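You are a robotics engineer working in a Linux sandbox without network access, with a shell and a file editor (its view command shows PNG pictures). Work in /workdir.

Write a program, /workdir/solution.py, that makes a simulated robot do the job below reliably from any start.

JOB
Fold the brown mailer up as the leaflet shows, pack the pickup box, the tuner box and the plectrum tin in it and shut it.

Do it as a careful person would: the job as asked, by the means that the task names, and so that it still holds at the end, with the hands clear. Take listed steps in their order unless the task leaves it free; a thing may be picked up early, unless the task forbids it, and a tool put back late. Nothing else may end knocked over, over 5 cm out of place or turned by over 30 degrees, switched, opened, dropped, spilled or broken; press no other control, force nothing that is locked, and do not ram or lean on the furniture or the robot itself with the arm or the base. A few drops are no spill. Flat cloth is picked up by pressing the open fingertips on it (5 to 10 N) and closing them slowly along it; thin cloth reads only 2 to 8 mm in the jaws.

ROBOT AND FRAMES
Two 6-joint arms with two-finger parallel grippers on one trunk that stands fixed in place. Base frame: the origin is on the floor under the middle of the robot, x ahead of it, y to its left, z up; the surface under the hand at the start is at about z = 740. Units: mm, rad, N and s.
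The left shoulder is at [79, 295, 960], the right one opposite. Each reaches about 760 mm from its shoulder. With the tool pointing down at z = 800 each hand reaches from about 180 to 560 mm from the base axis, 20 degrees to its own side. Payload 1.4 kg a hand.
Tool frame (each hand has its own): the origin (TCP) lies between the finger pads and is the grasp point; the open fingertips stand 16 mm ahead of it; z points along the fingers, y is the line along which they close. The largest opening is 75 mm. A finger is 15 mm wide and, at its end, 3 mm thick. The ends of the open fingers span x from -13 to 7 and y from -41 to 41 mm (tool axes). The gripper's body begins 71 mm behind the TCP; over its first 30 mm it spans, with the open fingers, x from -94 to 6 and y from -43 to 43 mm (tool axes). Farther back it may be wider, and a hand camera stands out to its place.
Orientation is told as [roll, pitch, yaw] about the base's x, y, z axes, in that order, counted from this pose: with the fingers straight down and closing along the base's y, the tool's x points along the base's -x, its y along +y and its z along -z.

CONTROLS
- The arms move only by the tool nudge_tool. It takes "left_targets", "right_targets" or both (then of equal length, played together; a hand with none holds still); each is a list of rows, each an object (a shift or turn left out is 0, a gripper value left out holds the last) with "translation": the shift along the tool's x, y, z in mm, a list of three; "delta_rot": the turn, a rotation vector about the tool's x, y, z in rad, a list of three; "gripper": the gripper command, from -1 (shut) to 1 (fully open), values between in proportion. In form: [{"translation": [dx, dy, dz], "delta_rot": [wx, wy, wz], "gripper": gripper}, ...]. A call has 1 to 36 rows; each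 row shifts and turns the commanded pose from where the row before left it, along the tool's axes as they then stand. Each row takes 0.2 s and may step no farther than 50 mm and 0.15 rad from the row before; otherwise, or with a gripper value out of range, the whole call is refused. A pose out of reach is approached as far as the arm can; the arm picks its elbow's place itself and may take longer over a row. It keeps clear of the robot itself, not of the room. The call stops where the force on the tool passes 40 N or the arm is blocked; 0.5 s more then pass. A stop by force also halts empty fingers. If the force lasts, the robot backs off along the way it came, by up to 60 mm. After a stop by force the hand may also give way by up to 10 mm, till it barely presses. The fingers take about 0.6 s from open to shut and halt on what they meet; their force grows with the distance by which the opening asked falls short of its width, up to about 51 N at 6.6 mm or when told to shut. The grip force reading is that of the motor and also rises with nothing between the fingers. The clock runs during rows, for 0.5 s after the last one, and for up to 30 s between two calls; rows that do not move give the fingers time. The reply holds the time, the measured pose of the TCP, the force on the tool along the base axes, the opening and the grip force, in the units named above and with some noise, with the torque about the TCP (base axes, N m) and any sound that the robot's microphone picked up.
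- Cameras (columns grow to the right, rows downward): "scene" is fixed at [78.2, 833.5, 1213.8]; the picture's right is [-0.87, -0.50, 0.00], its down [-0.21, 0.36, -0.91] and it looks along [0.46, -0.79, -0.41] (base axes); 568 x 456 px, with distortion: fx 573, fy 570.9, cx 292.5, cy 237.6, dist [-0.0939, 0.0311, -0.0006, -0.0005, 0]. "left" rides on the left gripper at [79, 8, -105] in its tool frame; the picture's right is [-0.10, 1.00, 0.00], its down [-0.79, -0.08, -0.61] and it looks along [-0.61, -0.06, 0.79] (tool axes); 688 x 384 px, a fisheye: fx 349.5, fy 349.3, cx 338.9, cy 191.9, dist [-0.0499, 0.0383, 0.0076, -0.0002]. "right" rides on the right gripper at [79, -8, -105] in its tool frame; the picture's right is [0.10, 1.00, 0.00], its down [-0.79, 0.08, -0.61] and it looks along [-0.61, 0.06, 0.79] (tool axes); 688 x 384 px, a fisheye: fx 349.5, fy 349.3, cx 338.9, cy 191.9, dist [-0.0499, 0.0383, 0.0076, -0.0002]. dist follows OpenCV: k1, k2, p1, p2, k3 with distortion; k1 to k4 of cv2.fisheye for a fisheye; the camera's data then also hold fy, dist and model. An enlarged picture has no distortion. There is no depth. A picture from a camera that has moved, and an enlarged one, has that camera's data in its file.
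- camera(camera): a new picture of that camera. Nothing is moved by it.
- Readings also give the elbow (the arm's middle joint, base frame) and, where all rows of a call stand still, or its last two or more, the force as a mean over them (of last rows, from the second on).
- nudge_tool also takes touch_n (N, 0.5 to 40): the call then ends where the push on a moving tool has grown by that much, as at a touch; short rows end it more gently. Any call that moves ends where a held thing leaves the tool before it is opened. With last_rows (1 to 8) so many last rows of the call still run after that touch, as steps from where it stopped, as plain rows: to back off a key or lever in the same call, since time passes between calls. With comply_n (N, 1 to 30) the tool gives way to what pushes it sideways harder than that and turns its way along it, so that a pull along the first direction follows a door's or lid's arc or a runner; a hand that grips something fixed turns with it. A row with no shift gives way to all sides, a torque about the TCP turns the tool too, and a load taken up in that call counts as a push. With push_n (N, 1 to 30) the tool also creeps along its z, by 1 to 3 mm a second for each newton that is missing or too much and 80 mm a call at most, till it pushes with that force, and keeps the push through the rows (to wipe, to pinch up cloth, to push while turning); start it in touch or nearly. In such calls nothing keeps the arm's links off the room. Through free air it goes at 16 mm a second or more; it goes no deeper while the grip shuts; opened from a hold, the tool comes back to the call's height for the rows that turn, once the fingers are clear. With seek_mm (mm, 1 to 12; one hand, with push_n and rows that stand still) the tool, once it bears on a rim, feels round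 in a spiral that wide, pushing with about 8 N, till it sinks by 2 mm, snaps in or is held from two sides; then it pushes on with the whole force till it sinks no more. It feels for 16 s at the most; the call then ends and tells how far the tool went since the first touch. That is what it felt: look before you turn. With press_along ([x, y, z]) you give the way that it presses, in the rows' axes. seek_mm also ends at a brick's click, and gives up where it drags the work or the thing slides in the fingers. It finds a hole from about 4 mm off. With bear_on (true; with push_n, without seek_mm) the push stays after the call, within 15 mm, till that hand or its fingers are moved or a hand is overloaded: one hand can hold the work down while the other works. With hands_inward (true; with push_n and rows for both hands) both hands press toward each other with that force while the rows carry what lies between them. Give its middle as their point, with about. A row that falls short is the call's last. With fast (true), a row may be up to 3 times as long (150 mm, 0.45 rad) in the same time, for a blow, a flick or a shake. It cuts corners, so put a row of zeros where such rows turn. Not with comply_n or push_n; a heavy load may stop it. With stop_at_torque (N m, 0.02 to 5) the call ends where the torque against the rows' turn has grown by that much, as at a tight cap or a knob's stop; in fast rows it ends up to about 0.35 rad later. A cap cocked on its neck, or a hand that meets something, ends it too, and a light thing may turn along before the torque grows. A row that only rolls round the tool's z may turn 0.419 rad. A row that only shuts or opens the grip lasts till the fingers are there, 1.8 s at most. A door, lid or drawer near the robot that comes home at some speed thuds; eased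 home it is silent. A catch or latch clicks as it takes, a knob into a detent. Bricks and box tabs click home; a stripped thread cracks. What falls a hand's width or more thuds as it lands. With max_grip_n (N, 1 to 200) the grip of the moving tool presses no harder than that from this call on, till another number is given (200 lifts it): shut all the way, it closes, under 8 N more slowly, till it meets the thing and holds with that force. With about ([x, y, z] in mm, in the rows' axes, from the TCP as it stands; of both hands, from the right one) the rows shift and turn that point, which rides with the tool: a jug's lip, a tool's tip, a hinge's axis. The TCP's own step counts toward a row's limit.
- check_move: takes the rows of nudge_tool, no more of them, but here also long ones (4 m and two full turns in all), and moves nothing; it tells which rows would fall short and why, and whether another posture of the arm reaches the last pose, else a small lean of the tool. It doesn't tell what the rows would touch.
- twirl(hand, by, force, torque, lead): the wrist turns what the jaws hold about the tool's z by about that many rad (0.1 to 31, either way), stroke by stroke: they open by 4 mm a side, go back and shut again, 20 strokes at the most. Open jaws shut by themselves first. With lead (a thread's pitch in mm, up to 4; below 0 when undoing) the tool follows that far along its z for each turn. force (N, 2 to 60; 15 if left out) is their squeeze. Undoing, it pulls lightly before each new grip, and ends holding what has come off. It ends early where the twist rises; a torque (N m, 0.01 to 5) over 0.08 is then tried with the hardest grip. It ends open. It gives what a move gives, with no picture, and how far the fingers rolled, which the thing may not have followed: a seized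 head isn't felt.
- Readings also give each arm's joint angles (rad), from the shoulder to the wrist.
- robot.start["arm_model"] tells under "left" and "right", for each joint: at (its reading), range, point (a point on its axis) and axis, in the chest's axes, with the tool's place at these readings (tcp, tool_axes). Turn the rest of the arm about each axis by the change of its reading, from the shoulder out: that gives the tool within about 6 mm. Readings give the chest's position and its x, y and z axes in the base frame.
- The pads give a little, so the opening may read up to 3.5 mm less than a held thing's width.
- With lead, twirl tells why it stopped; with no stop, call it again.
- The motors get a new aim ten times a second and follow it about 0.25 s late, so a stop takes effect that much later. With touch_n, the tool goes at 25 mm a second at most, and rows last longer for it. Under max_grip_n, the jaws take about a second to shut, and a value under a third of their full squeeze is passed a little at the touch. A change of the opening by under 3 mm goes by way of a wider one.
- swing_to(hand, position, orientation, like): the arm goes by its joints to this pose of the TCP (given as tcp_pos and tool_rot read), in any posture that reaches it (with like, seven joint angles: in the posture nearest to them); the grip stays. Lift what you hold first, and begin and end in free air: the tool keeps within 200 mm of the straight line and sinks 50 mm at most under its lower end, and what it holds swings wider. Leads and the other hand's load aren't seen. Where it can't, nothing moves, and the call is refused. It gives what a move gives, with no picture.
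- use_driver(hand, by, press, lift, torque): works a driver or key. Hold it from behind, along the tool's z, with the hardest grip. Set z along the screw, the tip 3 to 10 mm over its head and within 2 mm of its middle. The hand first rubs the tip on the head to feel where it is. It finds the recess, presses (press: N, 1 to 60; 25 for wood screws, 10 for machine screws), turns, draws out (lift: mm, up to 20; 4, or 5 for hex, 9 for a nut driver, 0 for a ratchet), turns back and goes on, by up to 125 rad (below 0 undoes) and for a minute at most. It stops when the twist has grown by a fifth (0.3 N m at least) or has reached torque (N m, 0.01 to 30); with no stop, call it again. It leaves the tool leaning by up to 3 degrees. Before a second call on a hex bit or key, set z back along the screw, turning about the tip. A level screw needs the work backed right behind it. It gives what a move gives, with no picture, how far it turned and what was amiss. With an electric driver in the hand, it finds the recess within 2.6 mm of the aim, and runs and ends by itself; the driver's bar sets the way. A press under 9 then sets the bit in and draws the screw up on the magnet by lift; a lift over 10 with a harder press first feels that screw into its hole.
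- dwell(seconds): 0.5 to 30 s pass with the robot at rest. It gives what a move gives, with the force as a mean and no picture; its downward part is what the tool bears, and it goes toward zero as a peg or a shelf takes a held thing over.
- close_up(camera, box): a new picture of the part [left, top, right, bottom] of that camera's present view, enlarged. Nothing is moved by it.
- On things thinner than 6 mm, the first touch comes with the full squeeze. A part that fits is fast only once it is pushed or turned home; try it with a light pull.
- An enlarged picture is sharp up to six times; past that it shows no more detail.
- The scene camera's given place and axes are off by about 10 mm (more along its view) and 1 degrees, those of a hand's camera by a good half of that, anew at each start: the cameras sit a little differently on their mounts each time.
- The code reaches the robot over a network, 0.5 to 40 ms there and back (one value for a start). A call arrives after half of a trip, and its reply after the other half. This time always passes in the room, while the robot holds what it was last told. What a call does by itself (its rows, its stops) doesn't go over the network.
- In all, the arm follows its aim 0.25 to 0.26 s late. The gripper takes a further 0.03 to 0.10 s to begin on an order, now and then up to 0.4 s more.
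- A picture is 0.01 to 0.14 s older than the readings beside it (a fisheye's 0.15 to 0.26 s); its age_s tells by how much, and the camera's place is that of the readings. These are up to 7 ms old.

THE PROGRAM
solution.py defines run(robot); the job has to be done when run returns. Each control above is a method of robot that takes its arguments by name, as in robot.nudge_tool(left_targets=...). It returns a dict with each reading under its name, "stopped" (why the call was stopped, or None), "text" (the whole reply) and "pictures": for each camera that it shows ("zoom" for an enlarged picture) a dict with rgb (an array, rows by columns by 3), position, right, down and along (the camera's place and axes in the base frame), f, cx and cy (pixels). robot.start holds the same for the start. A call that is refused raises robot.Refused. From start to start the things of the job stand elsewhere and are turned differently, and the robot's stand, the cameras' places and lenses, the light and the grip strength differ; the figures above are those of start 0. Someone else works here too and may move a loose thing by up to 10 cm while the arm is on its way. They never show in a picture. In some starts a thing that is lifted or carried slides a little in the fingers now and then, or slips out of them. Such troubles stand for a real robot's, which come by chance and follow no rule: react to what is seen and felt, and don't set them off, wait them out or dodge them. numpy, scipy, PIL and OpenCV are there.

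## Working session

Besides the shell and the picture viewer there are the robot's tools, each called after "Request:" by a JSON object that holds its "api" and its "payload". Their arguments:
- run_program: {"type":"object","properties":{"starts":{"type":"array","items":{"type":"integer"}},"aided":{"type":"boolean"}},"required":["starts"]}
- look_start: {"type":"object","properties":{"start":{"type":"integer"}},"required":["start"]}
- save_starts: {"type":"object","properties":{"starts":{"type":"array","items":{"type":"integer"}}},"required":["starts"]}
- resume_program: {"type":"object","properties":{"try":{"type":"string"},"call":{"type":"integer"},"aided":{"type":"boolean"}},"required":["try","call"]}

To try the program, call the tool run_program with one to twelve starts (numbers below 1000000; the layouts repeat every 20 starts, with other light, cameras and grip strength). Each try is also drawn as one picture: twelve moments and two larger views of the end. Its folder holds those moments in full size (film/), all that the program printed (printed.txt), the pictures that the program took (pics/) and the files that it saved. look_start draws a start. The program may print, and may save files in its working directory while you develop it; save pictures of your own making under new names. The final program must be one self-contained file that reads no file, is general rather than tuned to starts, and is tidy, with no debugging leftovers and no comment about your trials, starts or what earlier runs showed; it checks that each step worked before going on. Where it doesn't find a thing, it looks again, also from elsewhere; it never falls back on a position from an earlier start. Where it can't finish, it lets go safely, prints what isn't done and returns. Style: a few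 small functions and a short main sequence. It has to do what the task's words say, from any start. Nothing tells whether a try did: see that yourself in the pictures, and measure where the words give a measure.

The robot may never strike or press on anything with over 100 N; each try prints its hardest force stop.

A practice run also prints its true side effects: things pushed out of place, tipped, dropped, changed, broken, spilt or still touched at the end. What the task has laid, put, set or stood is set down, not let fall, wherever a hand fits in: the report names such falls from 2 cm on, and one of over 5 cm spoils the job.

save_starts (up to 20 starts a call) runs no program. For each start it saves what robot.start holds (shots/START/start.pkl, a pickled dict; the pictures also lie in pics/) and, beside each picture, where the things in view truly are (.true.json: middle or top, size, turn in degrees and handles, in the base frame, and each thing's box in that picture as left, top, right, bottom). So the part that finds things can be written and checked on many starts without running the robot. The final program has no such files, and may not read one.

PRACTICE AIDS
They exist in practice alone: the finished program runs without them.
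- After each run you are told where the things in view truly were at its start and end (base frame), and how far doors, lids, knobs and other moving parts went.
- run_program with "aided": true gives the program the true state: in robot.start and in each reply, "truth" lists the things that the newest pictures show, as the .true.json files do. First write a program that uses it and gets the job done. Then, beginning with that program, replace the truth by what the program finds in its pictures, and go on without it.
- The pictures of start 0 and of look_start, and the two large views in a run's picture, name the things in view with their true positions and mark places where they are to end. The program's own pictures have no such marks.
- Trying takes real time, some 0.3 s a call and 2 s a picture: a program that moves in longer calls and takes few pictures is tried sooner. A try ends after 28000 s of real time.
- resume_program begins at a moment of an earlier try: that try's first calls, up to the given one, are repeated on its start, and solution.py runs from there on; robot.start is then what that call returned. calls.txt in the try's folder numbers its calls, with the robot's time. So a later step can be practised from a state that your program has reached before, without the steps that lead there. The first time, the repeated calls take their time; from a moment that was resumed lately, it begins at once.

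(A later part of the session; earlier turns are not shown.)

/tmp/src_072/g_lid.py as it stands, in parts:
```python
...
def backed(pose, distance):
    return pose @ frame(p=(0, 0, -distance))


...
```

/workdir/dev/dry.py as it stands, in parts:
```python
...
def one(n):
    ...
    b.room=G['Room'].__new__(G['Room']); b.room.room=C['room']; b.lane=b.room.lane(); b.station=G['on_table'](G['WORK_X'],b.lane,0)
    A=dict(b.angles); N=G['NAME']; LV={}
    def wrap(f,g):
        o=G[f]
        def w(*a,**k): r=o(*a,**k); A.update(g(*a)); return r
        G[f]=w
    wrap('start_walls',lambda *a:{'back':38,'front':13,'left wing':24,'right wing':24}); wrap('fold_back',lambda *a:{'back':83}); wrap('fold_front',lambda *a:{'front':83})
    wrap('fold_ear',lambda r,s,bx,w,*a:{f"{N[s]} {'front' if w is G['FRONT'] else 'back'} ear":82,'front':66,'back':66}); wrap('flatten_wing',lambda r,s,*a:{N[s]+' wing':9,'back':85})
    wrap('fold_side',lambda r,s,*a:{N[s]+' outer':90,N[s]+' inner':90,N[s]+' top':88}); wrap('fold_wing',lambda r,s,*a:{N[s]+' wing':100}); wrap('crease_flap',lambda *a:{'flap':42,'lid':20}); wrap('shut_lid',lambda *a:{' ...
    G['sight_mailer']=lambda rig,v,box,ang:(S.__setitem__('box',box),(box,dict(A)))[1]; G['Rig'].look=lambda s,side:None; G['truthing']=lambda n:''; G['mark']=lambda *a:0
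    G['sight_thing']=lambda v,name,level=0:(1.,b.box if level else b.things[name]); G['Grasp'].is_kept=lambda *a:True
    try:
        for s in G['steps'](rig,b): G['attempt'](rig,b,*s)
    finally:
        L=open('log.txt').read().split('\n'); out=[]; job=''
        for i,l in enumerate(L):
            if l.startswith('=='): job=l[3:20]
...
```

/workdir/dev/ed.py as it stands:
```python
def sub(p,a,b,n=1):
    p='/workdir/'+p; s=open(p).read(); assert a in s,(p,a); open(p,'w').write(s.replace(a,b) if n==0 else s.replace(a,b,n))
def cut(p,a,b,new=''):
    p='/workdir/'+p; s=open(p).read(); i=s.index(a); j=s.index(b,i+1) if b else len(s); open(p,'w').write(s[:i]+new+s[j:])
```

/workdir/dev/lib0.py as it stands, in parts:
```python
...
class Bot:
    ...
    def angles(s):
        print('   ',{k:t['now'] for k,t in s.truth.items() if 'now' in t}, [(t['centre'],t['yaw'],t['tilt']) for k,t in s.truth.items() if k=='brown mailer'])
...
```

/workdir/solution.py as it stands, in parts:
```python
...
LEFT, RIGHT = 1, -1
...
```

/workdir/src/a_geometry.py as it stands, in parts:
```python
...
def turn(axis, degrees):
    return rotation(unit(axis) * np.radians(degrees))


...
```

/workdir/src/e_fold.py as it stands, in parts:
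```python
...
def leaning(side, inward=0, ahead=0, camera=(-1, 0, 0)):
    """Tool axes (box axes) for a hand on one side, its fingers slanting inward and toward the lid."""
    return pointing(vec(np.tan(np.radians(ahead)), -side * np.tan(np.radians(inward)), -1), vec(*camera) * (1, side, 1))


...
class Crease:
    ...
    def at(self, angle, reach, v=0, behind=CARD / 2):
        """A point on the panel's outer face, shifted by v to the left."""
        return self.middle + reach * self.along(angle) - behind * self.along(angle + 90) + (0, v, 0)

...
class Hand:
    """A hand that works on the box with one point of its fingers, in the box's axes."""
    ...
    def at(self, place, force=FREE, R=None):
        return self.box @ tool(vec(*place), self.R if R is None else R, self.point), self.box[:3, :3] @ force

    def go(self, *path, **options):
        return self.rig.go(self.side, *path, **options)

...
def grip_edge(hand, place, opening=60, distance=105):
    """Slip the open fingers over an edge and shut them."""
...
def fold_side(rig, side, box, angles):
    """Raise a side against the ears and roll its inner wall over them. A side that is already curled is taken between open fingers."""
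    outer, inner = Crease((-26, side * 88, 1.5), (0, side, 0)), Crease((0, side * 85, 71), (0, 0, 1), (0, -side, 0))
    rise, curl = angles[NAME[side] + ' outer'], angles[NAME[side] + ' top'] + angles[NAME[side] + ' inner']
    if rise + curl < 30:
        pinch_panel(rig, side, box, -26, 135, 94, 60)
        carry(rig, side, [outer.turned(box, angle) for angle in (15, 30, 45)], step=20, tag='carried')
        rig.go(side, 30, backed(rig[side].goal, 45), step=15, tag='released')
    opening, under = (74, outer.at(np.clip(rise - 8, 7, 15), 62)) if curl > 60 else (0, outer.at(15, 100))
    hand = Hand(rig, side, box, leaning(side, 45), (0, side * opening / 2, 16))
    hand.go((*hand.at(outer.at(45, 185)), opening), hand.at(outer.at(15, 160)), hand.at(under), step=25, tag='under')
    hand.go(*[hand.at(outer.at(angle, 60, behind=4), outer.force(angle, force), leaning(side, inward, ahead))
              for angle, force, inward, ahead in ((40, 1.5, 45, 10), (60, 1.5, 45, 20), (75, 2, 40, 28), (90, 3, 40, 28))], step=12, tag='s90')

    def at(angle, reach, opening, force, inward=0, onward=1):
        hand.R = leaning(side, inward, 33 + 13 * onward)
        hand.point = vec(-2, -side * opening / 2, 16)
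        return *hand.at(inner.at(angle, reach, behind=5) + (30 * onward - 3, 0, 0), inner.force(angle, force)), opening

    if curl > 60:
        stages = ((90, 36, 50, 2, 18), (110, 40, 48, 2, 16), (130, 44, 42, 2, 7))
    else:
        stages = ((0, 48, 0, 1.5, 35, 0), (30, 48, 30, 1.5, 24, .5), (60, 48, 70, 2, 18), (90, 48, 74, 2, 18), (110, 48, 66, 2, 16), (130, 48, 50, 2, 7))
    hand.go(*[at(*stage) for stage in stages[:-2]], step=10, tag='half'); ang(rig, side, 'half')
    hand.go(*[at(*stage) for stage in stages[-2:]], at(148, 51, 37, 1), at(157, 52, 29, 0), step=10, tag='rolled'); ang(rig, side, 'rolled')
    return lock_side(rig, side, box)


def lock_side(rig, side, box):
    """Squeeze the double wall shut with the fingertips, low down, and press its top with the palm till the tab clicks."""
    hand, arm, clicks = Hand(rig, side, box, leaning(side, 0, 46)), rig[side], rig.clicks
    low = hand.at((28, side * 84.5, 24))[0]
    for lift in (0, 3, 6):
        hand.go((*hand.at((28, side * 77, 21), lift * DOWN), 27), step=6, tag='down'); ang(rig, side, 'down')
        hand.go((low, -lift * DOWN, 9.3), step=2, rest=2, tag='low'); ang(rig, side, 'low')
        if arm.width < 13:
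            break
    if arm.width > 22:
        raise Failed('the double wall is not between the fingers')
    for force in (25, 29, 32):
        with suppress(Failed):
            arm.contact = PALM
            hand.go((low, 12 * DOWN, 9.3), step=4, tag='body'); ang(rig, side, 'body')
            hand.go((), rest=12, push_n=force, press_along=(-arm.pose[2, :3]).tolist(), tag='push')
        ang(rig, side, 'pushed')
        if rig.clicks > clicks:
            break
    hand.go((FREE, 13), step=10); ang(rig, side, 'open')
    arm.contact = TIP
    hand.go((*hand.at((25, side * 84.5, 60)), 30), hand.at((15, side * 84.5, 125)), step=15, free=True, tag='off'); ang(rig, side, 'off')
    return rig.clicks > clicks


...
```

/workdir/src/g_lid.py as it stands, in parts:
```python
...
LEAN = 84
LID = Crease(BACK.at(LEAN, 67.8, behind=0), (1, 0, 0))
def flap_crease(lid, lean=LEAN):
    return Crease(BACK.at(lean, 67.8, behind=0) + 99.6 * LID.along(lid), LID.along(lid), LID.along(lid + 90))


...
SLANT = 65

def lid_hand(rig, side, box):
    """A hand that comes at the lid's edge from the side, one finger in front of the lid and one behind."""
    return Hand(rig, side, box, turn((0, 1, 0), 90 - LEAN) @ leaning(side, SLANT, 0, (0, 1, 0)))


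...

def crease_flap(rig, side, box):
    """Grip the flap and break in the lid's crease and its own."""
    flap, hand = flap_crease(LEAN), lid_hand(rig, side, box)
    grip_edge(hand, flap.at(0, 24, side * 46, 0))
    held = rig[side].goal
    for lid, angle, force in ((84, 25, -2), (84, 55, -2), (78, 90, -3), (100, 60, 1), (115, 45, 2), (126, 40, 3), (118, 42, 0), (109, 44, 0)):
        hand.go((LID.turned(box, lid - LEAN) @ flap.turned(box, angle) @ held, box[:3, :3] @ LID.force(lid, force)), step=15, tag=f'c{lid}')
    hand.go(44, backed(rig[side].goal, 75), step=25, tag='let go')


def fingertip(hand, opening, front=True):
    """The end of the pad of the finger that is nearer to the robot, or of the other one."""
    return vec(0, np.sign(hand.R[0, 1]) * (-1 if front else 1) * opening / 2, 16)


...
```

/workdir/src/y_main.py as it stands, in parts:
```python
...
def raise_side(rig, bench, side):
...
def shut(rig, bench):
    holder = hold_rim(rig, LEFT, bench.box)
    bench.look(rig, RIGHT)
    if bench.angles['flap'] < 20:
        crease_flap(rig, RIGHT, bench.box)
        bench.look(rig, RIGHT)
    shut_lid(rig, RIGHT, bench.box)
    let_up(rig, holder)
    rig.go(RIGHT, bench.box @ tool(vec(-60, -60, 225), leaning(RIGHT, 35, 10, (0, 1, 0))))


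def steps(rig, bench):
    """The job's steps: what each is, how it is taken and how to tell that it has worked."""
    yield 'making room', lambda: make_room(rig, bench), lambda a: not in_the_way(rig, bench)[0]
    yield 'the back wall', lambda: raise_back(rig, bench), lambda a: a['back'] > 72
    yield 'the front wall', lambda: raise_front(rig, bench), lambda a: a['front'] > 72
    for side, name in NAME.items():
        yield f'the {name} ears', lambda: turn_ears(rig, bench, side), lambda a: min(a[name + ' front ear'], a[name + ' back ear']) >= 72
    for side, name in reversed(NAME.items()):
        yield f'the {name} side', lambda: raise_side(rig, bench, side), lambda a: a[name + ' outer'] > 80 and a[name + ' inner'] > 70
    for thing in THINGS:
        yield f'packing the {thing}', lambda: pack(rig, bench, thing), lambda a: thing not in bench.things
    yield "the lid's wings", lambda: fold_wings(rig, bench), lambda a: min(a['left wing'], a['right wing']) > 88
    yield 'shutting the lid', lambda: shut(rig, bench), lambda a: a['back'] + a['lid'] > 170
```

```bash
cd /workdir; dev/py - <<'E'
from ed import *
sub('src/e_fold.py',"    return lock_side(rig, side, box)\n","    lock_side(rig, side, box)\n")
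sub('src/e_fold.py',"    return rig.clicks > clicks\n","")
sub('src/g_lid.py','''def lid_hand(rig, side, box):
    """A hand that comes at the lid's edge from the side, one finger in front of the lid and one behind."""
    return Hand(rig, side, box, turn((0, 1, 0), 90 - LEAN) @ leaning(side, SLANT, 0, (0, 1, 0)))
''','''def lid_hand(rig, side, box, angle=LEAN):
    """A hand that comes at the lid's edge from the side, one finger in front of the lid and one behind."""
    return Hand(rig, side, box, turn((0, 1, 0), 90 - angle) @ leaning(side, SLANT, 0, (0, 1, 0)))
''')
cut('src/g_lid.py','def crease_flap','def fingertip','''def crease_flap(rig, side, box, angles):
    """Grip the flap and break in the lid's crease and its own. A lid that hangs forward is first bent back."""
    def place(lid, angle):
        return flap_crease(lid).at(angle, 24, side * 46, 0)

    start, bend = np.clip(angles['back'] + angles['lid'], 80, 150), np.clip(angles['flap'], 0, 60)
    grip_edge(lid_hand(rig, side, box, min(start + bend, 158)), place(start, bend))
    first = ((110, 45, -1), (80, 50, -3), (66, 66, -4)) if start > 110 else ((84, max(bend, 25), -2), (84, 55, -2))
    for lid, angle, force in (*first, (78, 90, -3), (100, 60, 1), (115, 45, 2), (126, 38, 3), (118, 42, 0), (109, 44, 0)):
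        rig.go(side, lid_hand(rig, side, box, lid + angle).at(place(lid, angle), LID.force(lid, force)), step=15, tag=f'c{lid}')
    rig.go(side, 44, backed(rig[side].goal, 75), step=25, tag='let go')


''')
sub('src/y_main.py',"""    if bench.angles['flap'] < 20:
        crease_flap(rig, RIGHT, bench.box)""","""    if bench.angles['flap'] < 25 or bench.angles['lid'] > 22:
        crease_flap(rig, RIGHT, bench.box, bench.angles)""")
sub('src/y_main.py',"""        yield f'the {name} side', lambda: raise_side(rig, bench, side), lambda a: a[name + ' outer'] > 80 and a[name + ' inner'] > 70
""","""        clicks = rig.clicks
        yield f'the {name} side', lambda: raise_side(rig, bench, side), lambda a: rig.clicks > clicks and a[name + ' outer'] > 80
""")
sub('dev/dry.py',"wrap('fold_side',lambda r,s,*a:{","wrap('fold_side',lambda r,s,*a:setattr(r,'clicks',r.clicks+1) or {")
E
awk '/== shutting the lid 1/{p=1} p' runs/082_start20/log.txt | cut -c1-170 | head -12; dev/mk.sh e27; (python3 dev/dry.py 0 2 4 6 8 10 12 14 16 18 > /tmp/d0.txt 2>&1 &) ; python3 dev/dry.py 1 3 5 7 9 11 13 15 17 19; sleep 5; cat /tmp/d0.txt
```

```text
== shutting the lid 1 999.7
   mark 439
[441]hold l:-4,84,61 e-2,0,-3 F1,6,23 w13 bm@387,95,741,-3,0 pb@402,100,752,176,0 tb@398,101,769,176,0 pt@394,99,786,-4,0 lwt=94 liw=86
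[442]bear l:-4,84,61 e-2,0,-3 F0,3,23 w13 
[445]look [385.3  94.7  -3.4] f=91 b=91 l=49 f=49 lfe=90 lbe=90 lo=90 lt=94 li=86 lw=103 rfe=90 rbe=89 ro=90 rt=91 ri=88 rw=103
[446]above r:30,-2,210 e-0,-2,2 F-2,-1,-1 w74 
[447]s128 r:-11,-4,130 e-1,-4,-8 F-4,-4,0 w74 l=51
[448]v131 r:-19,-6,114 e-2,-5,-8 F2,3,2 w60 l=61 tf=54
[449]v134 r:-24,-7,100 e-9,-6,-13 F0,1,1 w58 l=70 tf=57
[450]v137 r:-22,-8,91 e-10,-7,-14 F-0,0,1 w54 pt@395,99,786,-4,0 l=80 tf=60
[451]v141 r:-25,-7,84 e-14,-6,-14 F-1,1,2 w51 pb@403,100,752,176,0 l=85
[452]v148 r:-30,-3,79 e-17,-3,-10 F-2,1,2 w51 
1 lane -35 t 844 calls 300 the right side/around:r6; shutting the/c126:r10
3 lane 20 t 843 calls 300 shutting the/c126:r10
5 lane -35 t 838 calls 290 the right side/around:r6; shutting the/c126:r10
7 lane 20 t 839 calls 290 packing/left:r14; shutting the/c126:r12
9 lane 75 t 828 calls 289 the right side/flat:r6; the right side/off:r5; the lid's/?:l10
11 lane 60 t 809 calls 275 the lid's/?:l10; shutting the/c126:r8
13 lane -70 t 858 calls 301 the right side/around:r11; the lid's/gripped:r8; shutting the/bear:r7; shutting the/c126:r9
15 lane 60 t 833 calls 288 the lid's/?:l8
17 lane 20 t 828 calls 288 shutting the/c126:r8
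19 lane 65 t 832 calls 289 the lid's/?:l7
0 lane 90 t 815 calls 277 the right side/around:r5; the right side/flat:r9; the right side/off:r8; the lid's/?:l8; the lid's/?:l5; the lid's/?:l17; the lid's/behind:l6
2 lane 90 t 820 calls 279 the back wall/?:r14; the back wall/pinch:r11; the right side/around:r8; the right side/flat:r12; the right side/off:r11; the lid's/?:l10; the lid's/?:l6; the lid's/?:l18; the lid's/behind:l7
4 lane 65 t 816 calls 277 the lid's/?:l12; shutting the/c126:r7
6 lane 55 t 812 calls 277 the lid's/?:l6; shutting the/c126:r5
8 lane 70 t 820 calls 278 the right side/flat:r5; the right side/off:r4; the lid's/?:l8; the lid's/?:l5; the lid's/?:l16; the lid's/behind:l6; shutting the/c126:r7
10 lane 65 t 814 calls 278 the right side/flat:r5; the lid's/?:l7; shutting the/c126:r4
12 lane -35 t 809 calls 275 the right side/around:r5; shutting the/c126:r10
14 lane -10 t 818 calls 278 shutting the/c126:r10
16 lane 50 t 835 calls 289 the lid's/?:l7; shutting the/c126:r7
18 lane -20 t 815 calls 277 the right side/around:r8; shutting the/c126:r8
```

Request:
{"api": "run_program", "payload": {"starts": [41,44,46,47,48,49,50,52,53,54,57,58], "aided": true}}

```text
start 41: the program ran to its end; ended at 1068 s after 487 calls; force stops 0; side effects: none; picture: runs/085_start41/film.png
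truly, at the start (base frame, mm): brown mailer middle [295.0, -7.0, 741.0], turned -94.0 degrees; pickup box middle [431.0, 192.0, 749.0], turned -141.0 degrees; brown mailer inside top [299.0, -8.0, 743.0], turned -94.0 degrees; tuner box middle [381.0, -296.0, 748.0], turned -81.0 degrees; plectrum tin middle [508.0, -230.0, 748.0], turned -123.0 degrees; brown mailer left front ear middle [219.0, 106.0, 741.0], turned to -0.0 degrees (shut 90.0, open 0.0); brown mailer left outer wall middle [304.0, 115.0, 741.0], turned to -0.0 degrees (shut 90.0, open 0.0); brown mailer front wall middle [210.0, -1.0, 741.0], turned to 0.0 degrees (shut 90.0, open 0.0); brown mailer left wall top middle [306.0, 152.0, 741.0], turned to -0.0 degrees (shut 90.0, open 0.0); brown mailer right inner wall middle [280.0, -203.0, 741.0], turned to -0.0 degrees (shut 90.0, open 0.0); brown mailer right wall top middle [283.0, -167.0, 741.0], turned to -0.0 degrees (shut 90.0, open 0.0); brown mailer right outer wall middle [286.0, -130.0, 741.0], turned to -0.0 degrees (shut 90.0, open 0.0); brown mailer left back ear middle [386.0, 94.0, 741.0], turned to 0.0 degrees (shut 90.0, open 0.0); brown mailer left inner wall middle [309.0, 188.0, 741.0], turned to -0.0 degrees (shut 90.0, open 0.0); brown mailer back wall middle [380.0, -14.0, 741.0], turned to -0.0 degrees (shut 90.0, open 0.0); brown mailer right front ear middle [203.0, -109.0, 741.0], turned to -0.0 degrees (shut 90.0, open 0.0)
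truly, at the end (base frame, mm): brown mailer middle [392.0, -15.0, 741.0], turned -92.0 degrees; brown mailer right wall top middle [389.0, -100.0, 810.0], turned to 88.3 degrees (shut 90.0, open 0.0); brown mailer left wall top middle [394.0, 70.0, 809.0], turned to 94.1 degrees (shut 90.0, open 0.0); brown mailer right outer wall middle [389.0, -104.0, 776.0], turned to 89.6 degrees (shut 90.0, open 0.0); brown mailer right inner wall middle [389.0, -96.0, 777.0], turned to 91.1 degrees (shut 90.0, open 0.0); brown mailer left outer wall middle [394.0, 73.0, 776.0], turned to 89.6 degrees (shut 90.0, open 0.0); brown mailer right lid wing middle [391.0, -86.0, 783.0], turned to 103.0 degrees (shut 90.0, open 0.0); brown mailer left inner wall middle [394.0, 66.0, 776.0], turned to 85.3 degrees (shut 90.0, open 0.0); brown mailer left lid wing middle [396.0, 56.0, 783.0], turned to 103.0 degrees (shut 90.0, open 0.0); brown mailer lid middle [392.0, -15.0, 807.0], turned to 91.4 degrees (shut 90.0, open 0.0); brown mailer front wall middle [339.0, -14.0, 775.0], turned to 88.4 degrees (shut 90.0, open 0.0); brown mailer tuck flap middle [343.0, -14.0, 775.0], turned to 88.2 degrees (shut 90.0, open 0.0); brown mailer back wall middle [443.0, -17.0, 776.0], turned to 91.1 degrees (shut 90.0, open 0.0); red plug middle [333.0, -425.0, 747.0], turned -90.0 degrees; teal t-shirt middle [321.0, 451.0, 784.0]; red patch lead middle [234.0, -455.0, 743.0]
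truly, parts that move: brown mailer left front ear turns from 90 (shut) to 0 (open) degrees: -0 at the start, -3.2 to 160.5 on the way, 89.8 at the end; brown mailer left outer wall turns from 90 (shut) to 0 (open) degrees: -0 at the start, -0 to 90.4 on the way, 89.6 at the end; brown mailer front wall turns from 90 (shut) to 0 (open) degrees: 0 at the start, 0 to 136.2 on the way, 88.4 at the end; brown mailer left wall top turns from 90 (shut) to 0 (open) degrees: -0 at the start, -0 to 98.3 on the way, 94.1 at the end; brown mailer right inner wall turns from 90 (shut) to 0 (open) degrees: -0 at the start, -0 to 135.4 on the way, 91.1 at the end; brown mailer right wall top turns from 90 (shut) to 0 (open) degrees: -0 at the start, -1.7 to 91.1 on the way, 88.3 at the end; brown mailer right outer wall turns from 90 (shut) to 0 (open) degrees: -0 at the start, -0 to 90.5 on the way, 89.6 at the end; brown mailer left back ear turns from 90 (shut) to 0 (open) degrees: 0 at the start, -7.6 to 148.1 on the way, 89.5 at the end

start 44: the program ran to its end; ended at 1006 s after 452 calls; force stops 0; side effects: none; picture: runs/085_start44/film.png
truly, at the start (base frame, mm): brown mailer middle [350.0, 23.0, 741.0], turned -88.0 degrees; pickup box middle [485.0, 279.0, 749.0], turned 94.0 degrees; brown mailer inside top [354.0, 23.0, 743.0], turned -88.0 degrees; tuner box middle [460.0, -209.0, 748.0], turned -97.0 degrees; plectrum tin middle [578.0, -170.0, 748.0], turned 2.0 degrees; brown mailer left outer wall middle [346.0, 146.0, 741.0], turned to -0.0 degrees (shut 90.0, open 0.0); brown mailer left front ear middle [263.0, 128.0, 741.0], turned to -0.0 degrees (shut 90.0, open 0.0); brown mailer left wall top middle [345.0, 183.0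, 741.0], turned to -0.0 degrees (shut 90.0, open 0.0); brown mailer left inner wall middle [344.0, 219.0, 741.0], turned to -0.0 degrees (shut 90.0, open 0.0); brown mailer front wall middle [265.0, 21.0, 741.0], turned to 0.0 degrees (shut 90.0, open 0.0); brown mailer left back ear middle [431.0, 133.0, 741.0], turned to 0.0 degrees (shut 90.0, open 0.0); brown mailer right wall top middle [354.0, -137.0, 741.0], turned to -0.0 degrees (shut 90.0, open 0.0); brown mailer right inner wall middle [355.0, -173.0, 741.0], turned to -0.0 degrees (shut 90.0, open 0.0); brown mailer right outer wall middle [353.0, -99.0, 741.0], turned to -0.0 degrees (shut 90.0, open 0.0); brown mailer right front ear middle [269.0, -87.0, 741.0], turned to -0.0 degrees (shut 90.0, open 0.0); brown mailer back wall middle [435.0, 26.0, 741.0], turned to -0.0 degrees (shut 90.0, open 0.0)
truly, at the end (base frame, mm): brown mailer middle [390.0, 61.0, 741.0], turned -93.0 degrees; brown mailer right wall top middle [386.0, -24.0, 809.0], turned to 91.1 degrees (shut 90.0, open 0.0); brown mailer left wall top middle [394.0, 146.0, 809.0], turned to 93.8 degrees (shut 90.0, open 0.0); brown mailer right outer wall middle [386.0, -27.0, 776.0], turned to 89.6 degrees (shut 90.0, open 0.0); brown mailer right inner wall middle [386.0, -20.0, 776.0], turned to 88.3 degrees (shut 90.0, open 0.0); brown mailer left outer wall middle [394.0, 150.0, 776.0], turned to 89.6 degrees (shut 90.0, open 0.0); brown mailer right lid wing middle [389.0, -10.0, 783.0], turned to 103.1 degrees (shut 90.0, open 0.0); brown mailer left inner wall middle [394.0, 142.0, 776.0], turned to 85.6 degrees (shut 90.0, open 0.0); brown mailer left lid wing middle [395.0, 132.0, 783.0], turned to 103.2 degrees (shut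 90.0, open 0.0); brown mailer lid middle [390.0, 61.0, 807.0], turned to 91.5 degrees (shut 90.0, open 0.0); brown mailer front wall middle [338.0, 64.0, 775.0], turned to 88.6 degrees (shut 90.0, open 0.0); brown mailer tuck flap middle [341.0, 64.0, 774.0], turned to 88.1 degrees (shut 90.0, open 0.0); brown mailer back wall middle [441.0, 59.0, 776.0], turned to 91.1 degrees (shut 90.0, open 0.0); red plug middle [383.0, -325.0, 747.0], turned -90.0 degrees; red patch lead middle [284.0, -355.0, 743.0]; red plug middle [383.0, -385.0, 747.0], turned -90.0 degrees
truly, parts that move: brown mailer left outer wall turns from 90 (shut) to 0 (open) degrees: -0 at the start, -0 to 90.4 on the way, 89.6 at the end; brown mailer left front ear turns from 90 (shut) to 0 (open) degrees: -0 at the start, -4.6 to 156.3 on the way, 89.6 at the end; brown mailer left wall top turns from 90 (shut) to 0 (open) degrees: -0 at the start, -0 to 94.4 on the way, 93.8 at the end; brown mailer left inner wall turns from 90 (shut) to 0 (open) degrees: -0 at the start, -0 to 110.9 on the way, 85.6 at the end; brown mailer front wall turns from 90 (shut) to 0 (open) degrees: 0 at the start, 0 to 137.1 on the way, 88.6 at the end; brown mailer left back ear turns from 90 (shut) to 0 (open) degrees: 0 at the start, -30.9 to 145.6 on the way, 89.5 at the end; brown mailer right wall top turns from 90 (shut) to 0 (open) degrees: -0 at the start, -0 to 98.9 on the way, 91.1 at the end; brown mailer right inner wall turns from 90 (shut) to 0 (open) degrees: -0 at the start, -0 to 109.1 on the way, 88.3 at the end

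start 46: the program ran to its end; ended at 1015 s after 452 calls; force stops 0; side effects: none; picture: runs/085_start46/film.png
truly, at the start (base frame, mm): brown mailer middle [374.0, -3.0, 741.0], turned -84.0 degrees; pickup box middle [516.0, 250.0, 749.0], turned 51.0 degrees; brown mailer inside top [378.0, -3.0, 743.0], turned -84.0 degrees; tuner box middle [513.0, -213.0, 748.0], turned -7.0 degrees; plectrum tin middle [654.0, -186.0, 748.0], turned 161.0 degrees; brown mailer right wall top middle [391.0, -162.0, 741.0], turned to -0.0 degrees (shut 90.0, open 0.0); brown mailer right outer wall middle [387.0, -125.0, 741.0], turned to -0.0 degrees (shut 90.0, open 0.0); brown mailer left front ear middle [279.0, 95.0, 741.0], turned to -0.0 degrees (shut 90.0, open 0.0); brown mailer right inner wall middle [395.0, -198.0, 741.0], turned to -0.0 degrees (shut 90.0, open 0.0); brown mailer left outer wall middle [361.0, 119.0, 741.0], turned to -0.0 degrees (shut 90.0, open 0.0); brown mailer left wall top middle [357.0, 156.0, 741.0], turned to -0.0 degrees (shut 90.0, open 0.0); brown mailer right front ear middle [302.0, -119.0, 741.0], turned to -0.0 degrees (shut 90.0, open 0.0); brown mailer left inner wall middle [353.0, 192.0, 741.0], turned to -0.0 degrees (shut 90.0, open 0.0); brown mailer right back ear middle [469.0, -101.0, 741.0], turned to 0.0 degrees (shut 90.0, open 0.0); brown mailer left back ear middle [446.0, 113.0, 741.0], turned to 0.0 degrees (shut 90.0, open 0.0); brown mailer front wall middle [289.0, -12.0, 741.0], turned to 0.0 degrees (shut 90.0, open 0.0)
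truly, at the end (base frame, mm): brown mailer middle [380.0, 61.0, 741.0], turned -91.0 degrees; brown mailer right wall top middle [379.0, -24.0, 810.0], turned to 89.9 degrees (shut 90.0, open 0.0); brown mailer left wall top middle [381.0, 146.0, 809.0], turned to 93.1 degrees (shut 90.0, open 0.0); brown mailer right outer wall middle [379.0, -27.0, 776.0], turned to 89.6 degrees (shut 90.0, open 0.0); brown mailer left outer wall middle [381.0, 150.0, 776.0], turned to 89.6 degrees (shut 90.0, open 0.0); brown mailer right inner wall middle [379.0, -20.0, 776.0], turned to 89.5 degrees (shut 90.0, open 0.0); brown mailer left inner wall middle [381.0, 143.0, 776.0], turned to 86.2 degrees (shut 90.0, open 0.0); brown mailer right lid wing middle [382.0, -10.0, 783.0], turned to 103.1 degrees (shut 90.0, open 0.0); brown mailer left lid wing middle [384.0, 132.0, 783.0], turned to 103.1 degrees (shut 90.0, open 0.0); brown mailer lid middle [381.0, 61.0, 807.0], turned to 92.4 degrees (shut 90.0, open 0.0); brown mailer front wall middle [328.0, 62.0, 775.0], turned to 88.9 degrees (shut 90.0, open 0.0); brown mailer tuck flap middle [331.0, 62.0, 774.0], turned to 87.2 degrees (shut 90.0, open 0.0); brown mailer back wall middle [431.0, 60.0, 776.0], turned to 90.2 degrees (shut 90.0, open 0.0); red patch lead middle [334.0, -355.0, 743.0]; red plug middle [433.0, -325.0, 747.0], turned -90.0 degrees; red plug middle [433.0, -385.0, 747.0], turned -90.0 degrees
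truly, parts that move: brown mailer right wall top turns from 90 (shut) to 0 (open) degrees: -0 at the start, -0 to 98.1 on the way, 89.9 at the end; brown mailer right outer wall turns from 90 (shut) to 0 (open) degrees: -0 at the start, -0 to 90.4 on the way, 89.6 at the end; brown mailer left front ear turns from 90 (shut) to 0 (open) degrees: -0 at the start, -6.9 to 154.4 on the way, 89.5 at the end; brown mailer right inner wall turns from 90 (shut) to 0 (open) degrees: -0 at the start, -0 to 109.7 on the way, 89.5 at the end; brown mailer left outer wall turns from 90 (shut) to 0 (open) degrees: -0 at the start, -0 to 90.4 on the way, 89.6 at the end; brown mailer left wall top turns from 90 (shut) to 0 (open) degrees: -0 at the start, -0.1 to 94.3 on the way, 93.1 at the end; brown mailer right front ear turns from 90 (shut) to 0 (open) degrees: -0 at the start, -6.9 to 159.2 on the way, 89.4 at the end; brown mailer left inner wall turns from 90 (shut) to 0 (open) degrees: -0 at the start, -0.1 to 134.8 on the way, 86.2 at the end

start 47: the program ran to its end; ended at 1040 s after 466 calls; force stops 0; side effects: none; picture: runs/085_start47/film.png
truly, at the start (base frame, mm): brown mailer middle [371.0, -60.0, 741.0], turned -84.0 degrees; pickup box middle [613.0, 226.0, 749.0], turned -120.0 degrees; brown mailer inside top [374.0, -60.0, 743.0], turned -84.0 degrees; tuner box middle [579.0, -242.0, 748.0], turned -23.0 degrees; plectrum tin middle [673.0, -204.0, 748.0], turned -109.0 degrees; brown mailer left inner wall middle [352.0, 135.0, 741.0], turned to -0.0 degrees (shut 90.0, open 0.0); brown mailer left wall top middle [355.0, 99.0, 741.0], turned to -0.0 degrees (shut 90.0, open 0.0); brown mailer left outer wall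 middle [359.0, 62.0, 741.0], turned to -0.0 degrees (shut 90.0, open 0.0); brown mailer left front ear middle [276.0, 39.0, 741.0], turned to -0.0 degrees (shut 90.0, open 0.0); brown mailer left back ear middle [444.0, 55.0, 741.0], turned to 0.0 degrees (shut 90.0, open 0.0); brown mailer right front ear middle [297.0, -175.0, 741.0], turned to -0.0 degrees (shut 90.0, open 0.0); brown mailer right outer wall middle [382.0, -182.0, 741.0], turned to -0.0 degrees (shut 90.0, open 0.0); brown mailer front wall middle [286.0, -68.0, 741.0], turned to 0.0 degrees (shut 90.0, open 0.0); brown mailer right wall top middle [386.0, -219.0, 741.0], turned to -0.0 degrees (shut 90.0, open 0.0); brown mailer right inner wall middle [389.0, -255.0, 741.0], turned to -0.0 degrees (shut 90.0, open 0.0); brown mailer back wall middle [456.0, -52.0, 741.0], turned to -0.0 degrees (shut 90.0, open 0.0)
truly, at the end (base frame, mm): brown mailer middle [388.0, 15.0, 741.0], turned -94.0 degrees; brown mailer right wall top middle [382.0, -70.0, 810.0], turned to 88.1 degrees (shut 90.0, open 0.0); brown mailer left wall top middle [394.0, 100.0, 809.0], turned to 93.1 degrees (shut 90.0, open 0.0); brown mailer right outer wall middle [382.0, -73.0, 776.0], turned to 89.6 degrees (shut 90.0, open 0.0); brown mailer right inner wall middle [382.0, -66.0, 777.0], turned to 91.3 degrees (shut 90.0, open 0.0); brown mailer left outer wall middle [395.0, 104.0, 776.0], turned to 89.6 degrees (shut 90.0, open 0.0); brown mailer right lid wing middle [385.0, -56.0, 783.0], turned to 103.1 degrees (shut 90.0, open 0.0); brown mailer left inner wall middle [394.0, 97.0, 776.0], turned to 86.3 degrees (shut 90.0, open 0.0); brown mailer left lid wing middle [395.0, 86.0, 783.0], turned to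 103.1 degrees (shut 90.0, open 0.0); brown mailer lid middle [389.0, 15.0, 807.0], turned to 91.6 degrees (shut 90.0, open 0.0); brown mailer front wall middle [337.0, 19.0, 775.0], turned to 89.4 degrees (shut 90.0, open 0.0); brown mailer tuck flap middle [340.0, 19.0, 774.0], turned to 88.0 degrees (shut 90.0, open 0.0); brown mailer back wall middle [439.0, 12.0, 776.0], turned to 91.0 degrees (shut 90.0, open 0.0); red plug middle [433.0, -375.0, 747.0], turned -90.0 degrees; red patch lead middle [334.0, -405.0, 743.0]; red plug middle [433.0, -435.0, 747.0], turned -90.0 degrees
truly, parts that move: brown mailer left inner wall turns from 90 (shut) to 0 (open) degrees: -0 at the start, -0.1 to 134.4 on the way, 86.3 at the end; brown mailer left wall top turns from 90 (shut) to 0 (open) degrees: -0 at the start, -0.1 to 94.3 on the way, 93.1 at the end; brown mailer left outer wall turns from 90 (shut) to 0 (open) degrees: -0 at the start, -0 to 90.4 on the way, 89.6 at the end; brown mailer left front ear turns from 90 (shut) to 0 (open) degrees: -0 at the start, -0 to 154.1 on the way, 89.6 at the end; brown mailer left back ear turns from 90 (shut) to 0 (open) degrees: 0 at the start, -16.6 to 142.4 on the way, 89.5 at the end; brown mailer right front ear turns from 90 (shut) to 0 (open) degrees: -0 at the start, -0 to 153.2 on the way, 89.4 at the end; brown mailer right outer wall turns from 90 (shut) to 0 (open) degrees: -0 at the start, -0 to 90.4 on the way, 89.6 at the end; brown mailer front wall turns from 90 (shut) to 0 (open) degrees: 0 at the start, 0 to 129.8 on the way, 89.4 at the end

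start 48: the program ran to its end; ended at 1030 s after 456 calls; force stops 0; side effects: none; picture: runs/085_start48/film.png
truly, at the start (base frame, mm): brown mailer middle [371.0, 98.0, 741.0], turned -89.0 degrees; pickup box middle [505.0, 267.0, 749.0], turned -151.0 degrees; brown mailer inside top [375.0, 98.0, 743.0], turned -89.0 degrees; tuner box middle [508.0, -139.0, 748.0], turned -100.0 degrees; plectrum tin middle [597.0, -168.0, 748.0], turned 74.0 degrees; brown mailer front wall middle [286.0, 96.0, 741.0], turned to 0.0 degrees (shut 90.0, open 0.0); brown mailer left front ear middle [285.0, 204.0, 741.0], turned to -0.0 degrees (shut 90.0, open 0.0); brown mailer left outer wall middle [369.0, 220.0, 741.0], turned to -0.0 degrees (shut 90.0, open 0.0); brown mailer right inner wall middle [375.0, -99.0, 741.0], turned to -0.0 degrees (shut 90.0, open 0.0); brown mailer right wall top middle [375.0, -62.0, 741.0], turned to -0.0 degrees (shut 90.0, open 0.0); brown mailer left wall top middle [368.0, 258.0, 741.0], turned to -0.0 degrees (shut 90.0, open 0.0); brown mailer right front ear middle [289.0, -12.0, 741.0], turned to -0.0 degrees (shut 90.0, open 0.0); brown mailer right outer wall middle [374.0, -25.0, 741.0], turned to -0.0 degrees (shut 90.0, open 0.0); brown mailer left inner wall middle [367.0, 294.0, 741.0], turned to -0.0 degrees (shut 90.0, open 0.0); brown mailer left back ear middle [453.0, 207.0, 741.0], turned to 0.0 degrees (shut 90.0, open 0.0); brown mailer back wall middle [457.0, 99.0, 741.0], turned to -0.0 degrees (shut 90.0, open 0.0)
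truly, at the end (base frame, mm): brown mailer middle [378.0, 47.0, 741.0], turned -89.0 degrees; brown mailer right wall top middle [381.0, -39.0, 809.0], turned to 91.0 degrees (shut 90.0, open 0.0); brown mailer left wall top middle [376.0, 132.0, 809.0], turned to 92.9 degrees (shut 90.0, open 0.0); brown mailer right outer wall middle [381.0, -42.0, 776.0], turned to 89.6 degrees (shut 90.0, open 0.0); brown mailer left outer wall middle [376.0, 135.0, 776.0], turned to 89.6 degrees (shut 90.0, open 0.0); brown mailer right inner wall middle [380.0, -35.0, 776.0], turned to 88.4 degrees (shut 90.0, open 0.0); brown mailer right lid wing middle [383.0, -25.0, 783.0], turned to 103.1 degrees (shut 90.0, open 0.0); brown mailer left inner wall middle [376.0, 128.0, 776.0], turned to 86.5 degrees (shut 90.0, open 0.0); brown mailer left lid wing middle [380.0, 118.0, 783.0], turned to 103.1 degrees (shut 90.0, open 0.0); brown mailer lid middle [380.0, 47.0, 807.0], turned to 92.4 degrees (shut 90.0, open 0.0); brown mailer front wall middle [327.0, 45.0, 775.0], turned to 90.2 degrees (shut 90.0, open 0.0); brown mailer back wall middle [430.0, 48.0, 776.0], turned to 90.2 degrees (shut 90.0, open 0.0); red plug middle [383.0, -325.0, 747.0], turned -90.0 degrees; red patch lead middle [284.0, -355.0, 743.0]; red plug middle [383.0, -385.0, 747.0], turned -90.0 degrees; teal t-shirt middle [371.0, 551.0, 784.0]
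truly, parts that move: brown mailer front wall turns from 90 (shut) to 0 (open) degrees: 0 at the start, 0 to 138.1 on the way, 90.2 at the end; brown mailer left front ear turns from 90 (shut) to 0 (open) degrees: -0 at the start, -6.4 to 159.9 on the way, 90 at the end; brown mailer left outer wall turns from 90 (shut) to 0 (open) degrees: -0 at the start, -0 to 90.4 on the way, 89.6 at the end; brown mailer right inner wall turns from 90 (shut) to 0 (open) degrees: -0 at the start, -0 to 134.7 on the way, 88.4 at the end; brown mailer right wall top turns from 90 (shut) to 0 (open) degrees: -0 at the start, -0.1 to 92 on the way, 91 at the end; brown mailer left wall top turns from 90 (shut) to 0 (open) degrees: -0 at the start, -1.6 to 94.3 on the way, 92.9 at the end; brown mailer right front ear turns from 90 (shut) to 0 (open) degrees: -0 at the start, -6.4 to 162.9 on the way, 89.5 at the end; brown mailer right outer wall turns from 90 (shut) to 0 (open) degrees: -0 at the start, -0 to 90.5 on the way, 89.6 at the end

start 49: the program crashed; ended at 714 s after 295 calls; force stops 0; side effects: parts mailer front is still touched; parts mailer right side is still touched; parts mailer right inner is still touched; parts mailer right roll is still touched; picture: runs/085_start49/film.png
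truly, at the start (base frame, mm): brown mailer middle [267.0, 1.0, 741.0], turned -107.0 degrees; pickup box middle [424.0, 263.0, 749.0], turned 32.0 degrees; brown mailer inside top [271.0, 0.0, 743.0], turned -107.0 degrees; tuner box middle [600.0, -200.0, 748.0], turned 57.0 degrees; plectrum tin middle [346.0, -235.0, 748.0], turned 17.0 degrees; brown mailer left outer wall middle [303.0, 118.0, 741.0], turned to -0.0 degrees (shut 90.0, open 0.0); brown mailer left front ear middle [218.0, 128.0, 741.0], turned to -0.0 degrees (shut 90.0, open 0.0); brown mailer left wall top middle [314.0, 154.0, 741.0], turned to -0.0 degrees (shut 90.0, open 0.0); brown mailer front wall middle [186.0, 25.0, 741.0], turned to 0.0 degrees (shut 90.0, open 0.0); brown mailer left inner wall middle [324.0, 188.0, 741.0], turned to -0.0 degrees (shut 90.0, open 0.0); brown mailer left back ear middle [379.0, 79.0, 741.0], turned to 0.0 degrees (shut 90.0, open 0.0); brown mailer right back ear middle [316.0, -127.0, 741.0], turned to 0.0 degrees (shut 90.0, open 0.0); brown mailer right wall top middle [221.0, -152.0, 741.0], turned to -0.0 degrees (shut 90.0, open 0.0); brown mailer right inner wall middle [210.0, -187.0, 741.0], turned to -0.0 degrees (shut 90.0, open 0.0); brown mailer right outer wall middle [231.0, -117.0, 741.0], turned to -0.0 degrees (shut 90.0, open 0.0); brown mailer back wall middle [349.0, -24.0, 741.0], turned to -0.0 degrees (shut 90.0, open 0.0)
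truly, at the end (base frame, mm): brown mailer middle [390.0, 81.0, 741.0], turned -97.0 degrees; pickup box middle [510.0, 308.0, 749.0], turned 2.0 degrees; brown mailer inside top [394.0, 80.0, 743.0], turned -97.0 degrees; tuner box middle [600.0, -200.0, 748.0], turned 57.0 degrees; plectrum tin middle [343.0, -260.0, 748.0], turned 0.0 degrees; brown mailer right outer wall middle [380.0, -7.0, 776.0], turned to 90.4 degrees (shut 90.0, open 0.0); brown mailer right back ear middle [413.0, -7.0, 777.0], turned to 90.2 degrees (shut 90.0, open 0.0); brown mailer right inner wall middle [381.0, 1.0, 779.0], turned to 109.3 degrees (shut 90.0, open 0.0); brown mailer right wall top middle [380.0, -3.0, 811.0], turned to 69.1 degrees (shut 90.0, open 0.0); brown mailer left front ear middle [370.0, 167.0, 774.0], turned to 95.2 degrees (shut 90.0, open 0.0); brown mailer right front ear middle [351.0, 0.0, 774.0], turned to 91.0 degrees (shut 90.0, open 0.0); brown mailer front wall middle [338.0, 87.0, 775.0], turned to 89.0 degrees (shut 90.0, open 0.0); brown mailer back wall middle [446.0, 74.0, 775.0], turned to 82.2 degrees (shut 90.0, open 0.0); brown mailer left back ear middle [433.0, 163.0, 777.0], turned to 86.8 degrees (shut 90.0, open 0.0); brown mailer right lid wing middle [444.0, -28.0, 858.0], turned to 1.9 degrees (shut 90.0, open 0.0); brown mailer left outer wall middle [404.0, 203.0, 742.0], turned to 0.4 degrees (shut 90.0, open 0.0)
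truly, parts that move: brown mailer left outer wall turns from 90 (shut) to 0 (open) degrees: -0 at the start, -0 to 2.9 on the way, 0.4 at the end; brown mailer left front ear turns from 90 (shut) to 0 (open) degrees: -0 at the start, -4.2 to 159.2 on the way, 95.2 at the end; brown mailer left wall top turns from 90 (shut) to 0 (open) degrees: -0 at the start, -0 to 0.1 on the way, 0 at the end; brown mailer front wall turns from 90 (shut) to 0 (open) degrees: 0 at the start, 0 to 136.8 on the way, 89 at the end; brown mailer left inner wall turns from 90 (shut) to 0 (open) degrees: -0 at the start, -0 to -0 on the way, -0 at the end; brown mailer left back ear turns from 90 (shut) to 0 (open) degrees: 0 at the start, -15.8 to 145.7 on the way, 86.8 at the end; brown mailer right back ear turns from 90 (shut) to 0 (open) degrees: 0 at the start, -15.8 to 137.9 on the way, 90.2 at the end; brown mailer right wall top turns from 90 (shut) to 0 (open) degrees: -0 at the start, -0.1 to 83.3 on the way, 69.1 at the end
Traceback (most recent call last):
  File "solution.py", line 1625, in run
    def run(robot): job(robot,1)
                    ~~~^^^^^^^^^
  File "solution.py", line 1621, in job
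    skip=None; attempt(rig,bench,*st)
               ~~~~~~~^^^^^^^^^^^^^^^
  File "solution.py", line 1346, in attempt
    step()
    ~~~~^^
  File "solution.py", line 1474, in <lambda>
    yield f'the {name} side', lambda: raise_side(rig, bench, side), lambda a: rig.clicks > clicks and a[name + ' outer'] > 80
                                      ~~~~~~~~~~^^^^^^^^^^^^^^^^^^
  File "solution.py", line 1424, in raise_side
    fold_side(rig, side, bench.box, bench.angles)
    ~~~~~~~~~^^^^^^^^^^^^^^^^^^^^^^^^^^^^^^^^^^^^
  File "solution.py", line 860, in fold_side
    lock_side(rig, side, box)
    ~~~~~~~~~^^^^^^^^^^^^^^^^
  File "solution.py", line 878, in lock_side
    hand.go((), rest=12, push_n=force, press_along=(-arm.pose[2, :3]).tolist(), tag='push')
    ~~~~~~~^^^^^^^^^^^^^^^^^^^^^^^^^^^^^^^^^^^^^^^^^^^^^^^^^^^^^^^^^^^^^^^^^^^^^^^^^^^^^^^^
  File "solution.py", line 656, in go
    return self.rig.go(self.side, *path, **options)
           ~~~~~~~~~~~^^^^^^^^^^^^^^^^^^^^^^^^^^^^^
  File "solution.py", line 322, in go
    return self.move({side: path}, **options)
           ~~~~~~~~~^^^^^^^^^^^^^^^^^^^^^^^^^
  File "solution.py", line 1508, in move
    try: ok=_move(s,paths,**k)
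            ~~~~~^^^^^^^^^^^^^
  File "solution.py", line 270, in move
    done = self.play(plan + plan[-1:] * (rest + free), **options)
  File "solution.py", line 284, in play
    self.take(self.robot.nudge_tool(**rows, **options))
              ~~~~~~~~~~~~~~~~~~~~~^^^^^^^^^^^^^^^^^^^
  File "solution.py", line 1501, in f
    r=s.last=getattr(s._r,k)(**kw); s.n+=1
             ~~~~~~~~~~~~~~~^^^^^^
Refused: 32 is not a number from 1 to 30

start 50: the program ran to its end; ended at 1016 s after 445 calls; force stops 0; side effects: none; picture: runs/085_start50/film.png
truly, at the start (base frame, mm): brown mailer middle [395.0, 79.0, 741.0], turned -104.0 degrees; pickup box middle [557.0, 275.0, 749.0], turned -118.0 degrees; brown mailer inside top [399.0, 78.0, 743.0], turned -104.0 degrees; tuner box middle [462.0, -190.0, 748.0], turned -165.0 degrees; plectrum tin middle [612.0, -156.0, 748.0], turned 160.0 degrees; yellow power lead middle [334.0, -475.0, 743.0]; brown mailer front wall middle [313.0, 100.0, 741.0], turned to 0.0 degrees (shut 90.0, open 0.0); yellow plug middle [423.0, -505.0, 745.0], turned -90.0 degrees; brown mailer left front ear middle [339.0, 204.0, 741.0], turned to -0.0 degrees (shut 90.0, open 0.0); white plug middle [423.0, -566.0, 745.0], turned -90.0 degrees; yellow plug middle [423.0, -445.0, 745.0], turned -90.0 degrees; brown mailer right front ear middle [288.0, -5.0, 741.0], turned to -0.0 degrees (shut 90.0, open 0.0); brown mailer left outer wall middle [424.0, 198.0, 741.0], turned to -0.0 degrees (shut 90.0, open 0.0); red plug middle [433.0, -385.0, 747.0], turned -90.0 degrees; red patch lead middle [334.0, -355.0, 743.0]; brown mailer left wall top middle [433.0, 235.0, 741.0], turned to -0.0 degrees (shut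 90.0, open 0.0)
truly, at the end (base frame, mm): brown mailer middle [405.0, 72.0, 741.0], turned -93.0 degrees; brown mailer right wall top middle [400.0, -13.0, 810.0], turned to 86.8 degrees (shut 90.0, open 0.0); brown mailer left wall top middle [409.0, 157.0, 809.0], turned to 92.9 degrees (shut 90.0, open 0.0); brown mailer right front ear middle [370.0, -12.0, 775.0], turned to 89.4 degrees (shut 90.0, open 0.0); brown mailer left front ear middle [378.0, 158.0, 775.0], turned to 89.6 degrees (shut 90.0, open 0.0); brown mailer right outer wall middle [400.0, -17.0, 776.0], turned to 89.6 degrees (shut 90.0, open 0.0); brown mailer right inner wall middle [401.0, -10.0, 777.0], turned to 92.6 degrees (shut 90.0, open 0.0); brown mailer right lid wing middle [405.0, 0.0, 783.0], turned to 102.9 degrees (shut 90.0, open 0.0); brown mailer left outer wall middle [409.0, 160.0, 776.0], turned to 89.6 degrees (shut 90.0, open 0.0); brown mailer left inner wall middle [409.0, 153.0, 776.0], turned to 86.5 degrees (shut 90.0, open 0.0); brown mailer left lid wing middle [412.0, 143.0, 783.0], turned to 102.9 degrees (shut 90.0, open 0.0); brown mailer lid middle [407.0, 72.0, 807.0], turned to 93.0 degrees (shut 90.0, open 0.0); brown mailer front wall middle [351.0, 74.0, 775.0], turned to 86.9 degrees (shut 90.0, open 0.0); brown mailer tuck flap middle [357.0, 74.0, 775.0], turned to 86.4 degrees (shut 90.0, open 0.0); brown mailer back wall middle [456.0, 69.0, 776.0], turned to 89.6 degrees (shut 90.0, open 0.0); red plug middle [433.0, -325.0, 747.0], turned -90.0 degrees
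truly, parts that move: brown mailer front wall turns from 90 (shut) to 0 (open) degrees: 0 at the start, 0 to 137.4 on the way, 86.9 at the end; brown mailer left front ear turns from 90 (shut) to 0 (open) degrees: -0 at the start, -5 to 161.4 on the way, 89.6 at the end; brown mailer right front ear turns from 90 (shut) to 0 (open) degrees: -0 at the start, -5 to 161.1 on the way, 89.4 at the end; brown mailer left outer wall turns from 90 (shut) to 0 (open) degrees: -0 at the start, -0 to 90.4 on the way, 89.6 at the end; brown mailer left wall top turns from 90 (shut) to 0 (open) degrees: -0 at the start, -0 to 94.3 on the way, 92.9 at the end; brown mailer left inner wall turns from 90 (shut) to 0 (open) degrees: -0 at the start, -0.1 to 136.5 on the way, 86.5 at the end; brown mailer right inner wall turns from 90 (shut) to 0 (open) degrees: -0 at the start, -0 to 134.3 on the way, 92.6 at the end; brown mailer right outer wall turns from 90 (shut) to 0 (open) degrees: -0 at the start, -0 to 90.5 on the way, 89.6 at the end

start 52: the program ran to its end; ended at 1000 s after 446 calls; force stops 0; side effects: none; picture: runs/085_start52/film.png
truly, at the start (base frame, mm): brown mailer middle [317.0, -33.0, 741.0], turned -92.0 degrees; pickup box middle [497.0, 174.0, 749.0], turned -105.0 degrees; brown mailer inside top [321.0, -33.0, 743.0], turned -92.0 degrees; tuner box middle [376.0, -358.0, 748.0], turned -161.0 degrees; plectrum tin middle [565.0, -305.0, 748.0], turned -151.0 degrees; brown mailer left outer wall middle [321.0, 89.0, 741.0], turned to -0.0 degrees (shut 90.0, open 0.0); brown mailer left wall top middle [323.0, 127.0, 741.0], turned to -0.0 degrees (shut 90.0, open 0.0); brown mailer left back ear middle [405.0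, 71.0, 741.0], turned to 0.0 degrees (shut 90.0, open 0.0); brown mailer left front ear middle [237.0, 78.0, 741.0], turned to -0.0 degrees (shut 90.0, open 0.0); brown mailer left inner wall middle [324.0, 163.0, 741.0], turned to -0.0 degrees (shut 90.0, open 0.0); brown mailer back wall middle [402.0, -37.0, 741.0], turned to -0.0 degrees (shut 90.0, open 0.0); brown mailer front wall middle [231.0, -30.0, 741.0], turned to 0.0 degrees (shut 90.0, open 0.0); brown mailer left lid wing middle [489.0, 62.0, 741.0], turned to 0.0 degrees (shut 90.0, open 0.0); brown mailer right inner wall middle [309.0, -229.0, 741.0], turned to -0.0 degrees (shut 90.0, open 0.0); brown mailer right wall top middle [310.0, -193.0, 741.0], turned to -0.0 degrees (shut 90.0, open 0.0); brown mailer lid middle [486.0, -40.0, 741.0], turned to -0.0 degrees (shut 90.0, open 0.0)
truly, at the end (base frame, mm): brown mailer middle [393.0, -20.0, 741.0], turned -91.0 degrees; brown mailer right wall top middle [391.0, -105.0, 810.0], turned to 86.3 degrees (shut 90.0, open 0.0); brown mailer left wall top middle [395.0, 66.0, 809.0], turned to 94.1 degrees (shut 90.0, open 0.0); brown mailer right front ear middle [361.0, -104.0, 775.0], turned to 89.4 degrees (shut 90.0, open 0.0); brown mailer left front ear middle [365.0, 66.0, 775.0], turned to 89.4 degrees (shut 90.0, open 0.0); brown mailer right outer wall middle [391.0, -108.0, 776.0], turned to 89.6 degrees (shut 90.0, open 0.0); brown mailer right inner wall middle [391.0, -101.0, 777.0], turned to 93.1 degrees (shut 90.0, open 0.0); brown mailer left outer wall middle [395.0, 69.0, 776.0], turned to 89.6 degrees (shut 90.0, open 0.0); brown mailer right lid wing middle [397.0, -91.0, 783.0], turned to 103.1 degrees (shut 90.0,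 open 0.0); brown mailer left inner wall middle [395.0, 62.0, 776.0], turned to 85.3 degrees (shut 90.0, open 0.0); brown mailer left lid wing middle [400.0, 52.0, 783.0], turned to 103.1 degrees (shut 90.0, open 0.0); brown mailer lid middle [397.0, -20.0, 807.0], turned to 94.4 degrees (shut 90.0, open 0.0); brown mailer front wall middle [340.0, -19.0, 775.0], turned to 87.6 degrees (shut 90.0, open 0.0); brown mailer tuck flap middle [346.0, -19.0, 775.0], turned to 84.8 degrees (shut 90.0, open 0.0); brown mailer back wall middle [446.0, -21.0, 776.0], turned to 88.0 degrees (shut 90.0, open 0.0); red plug middle [333.0, -425.0, 747.0], turned -90.0 degrees
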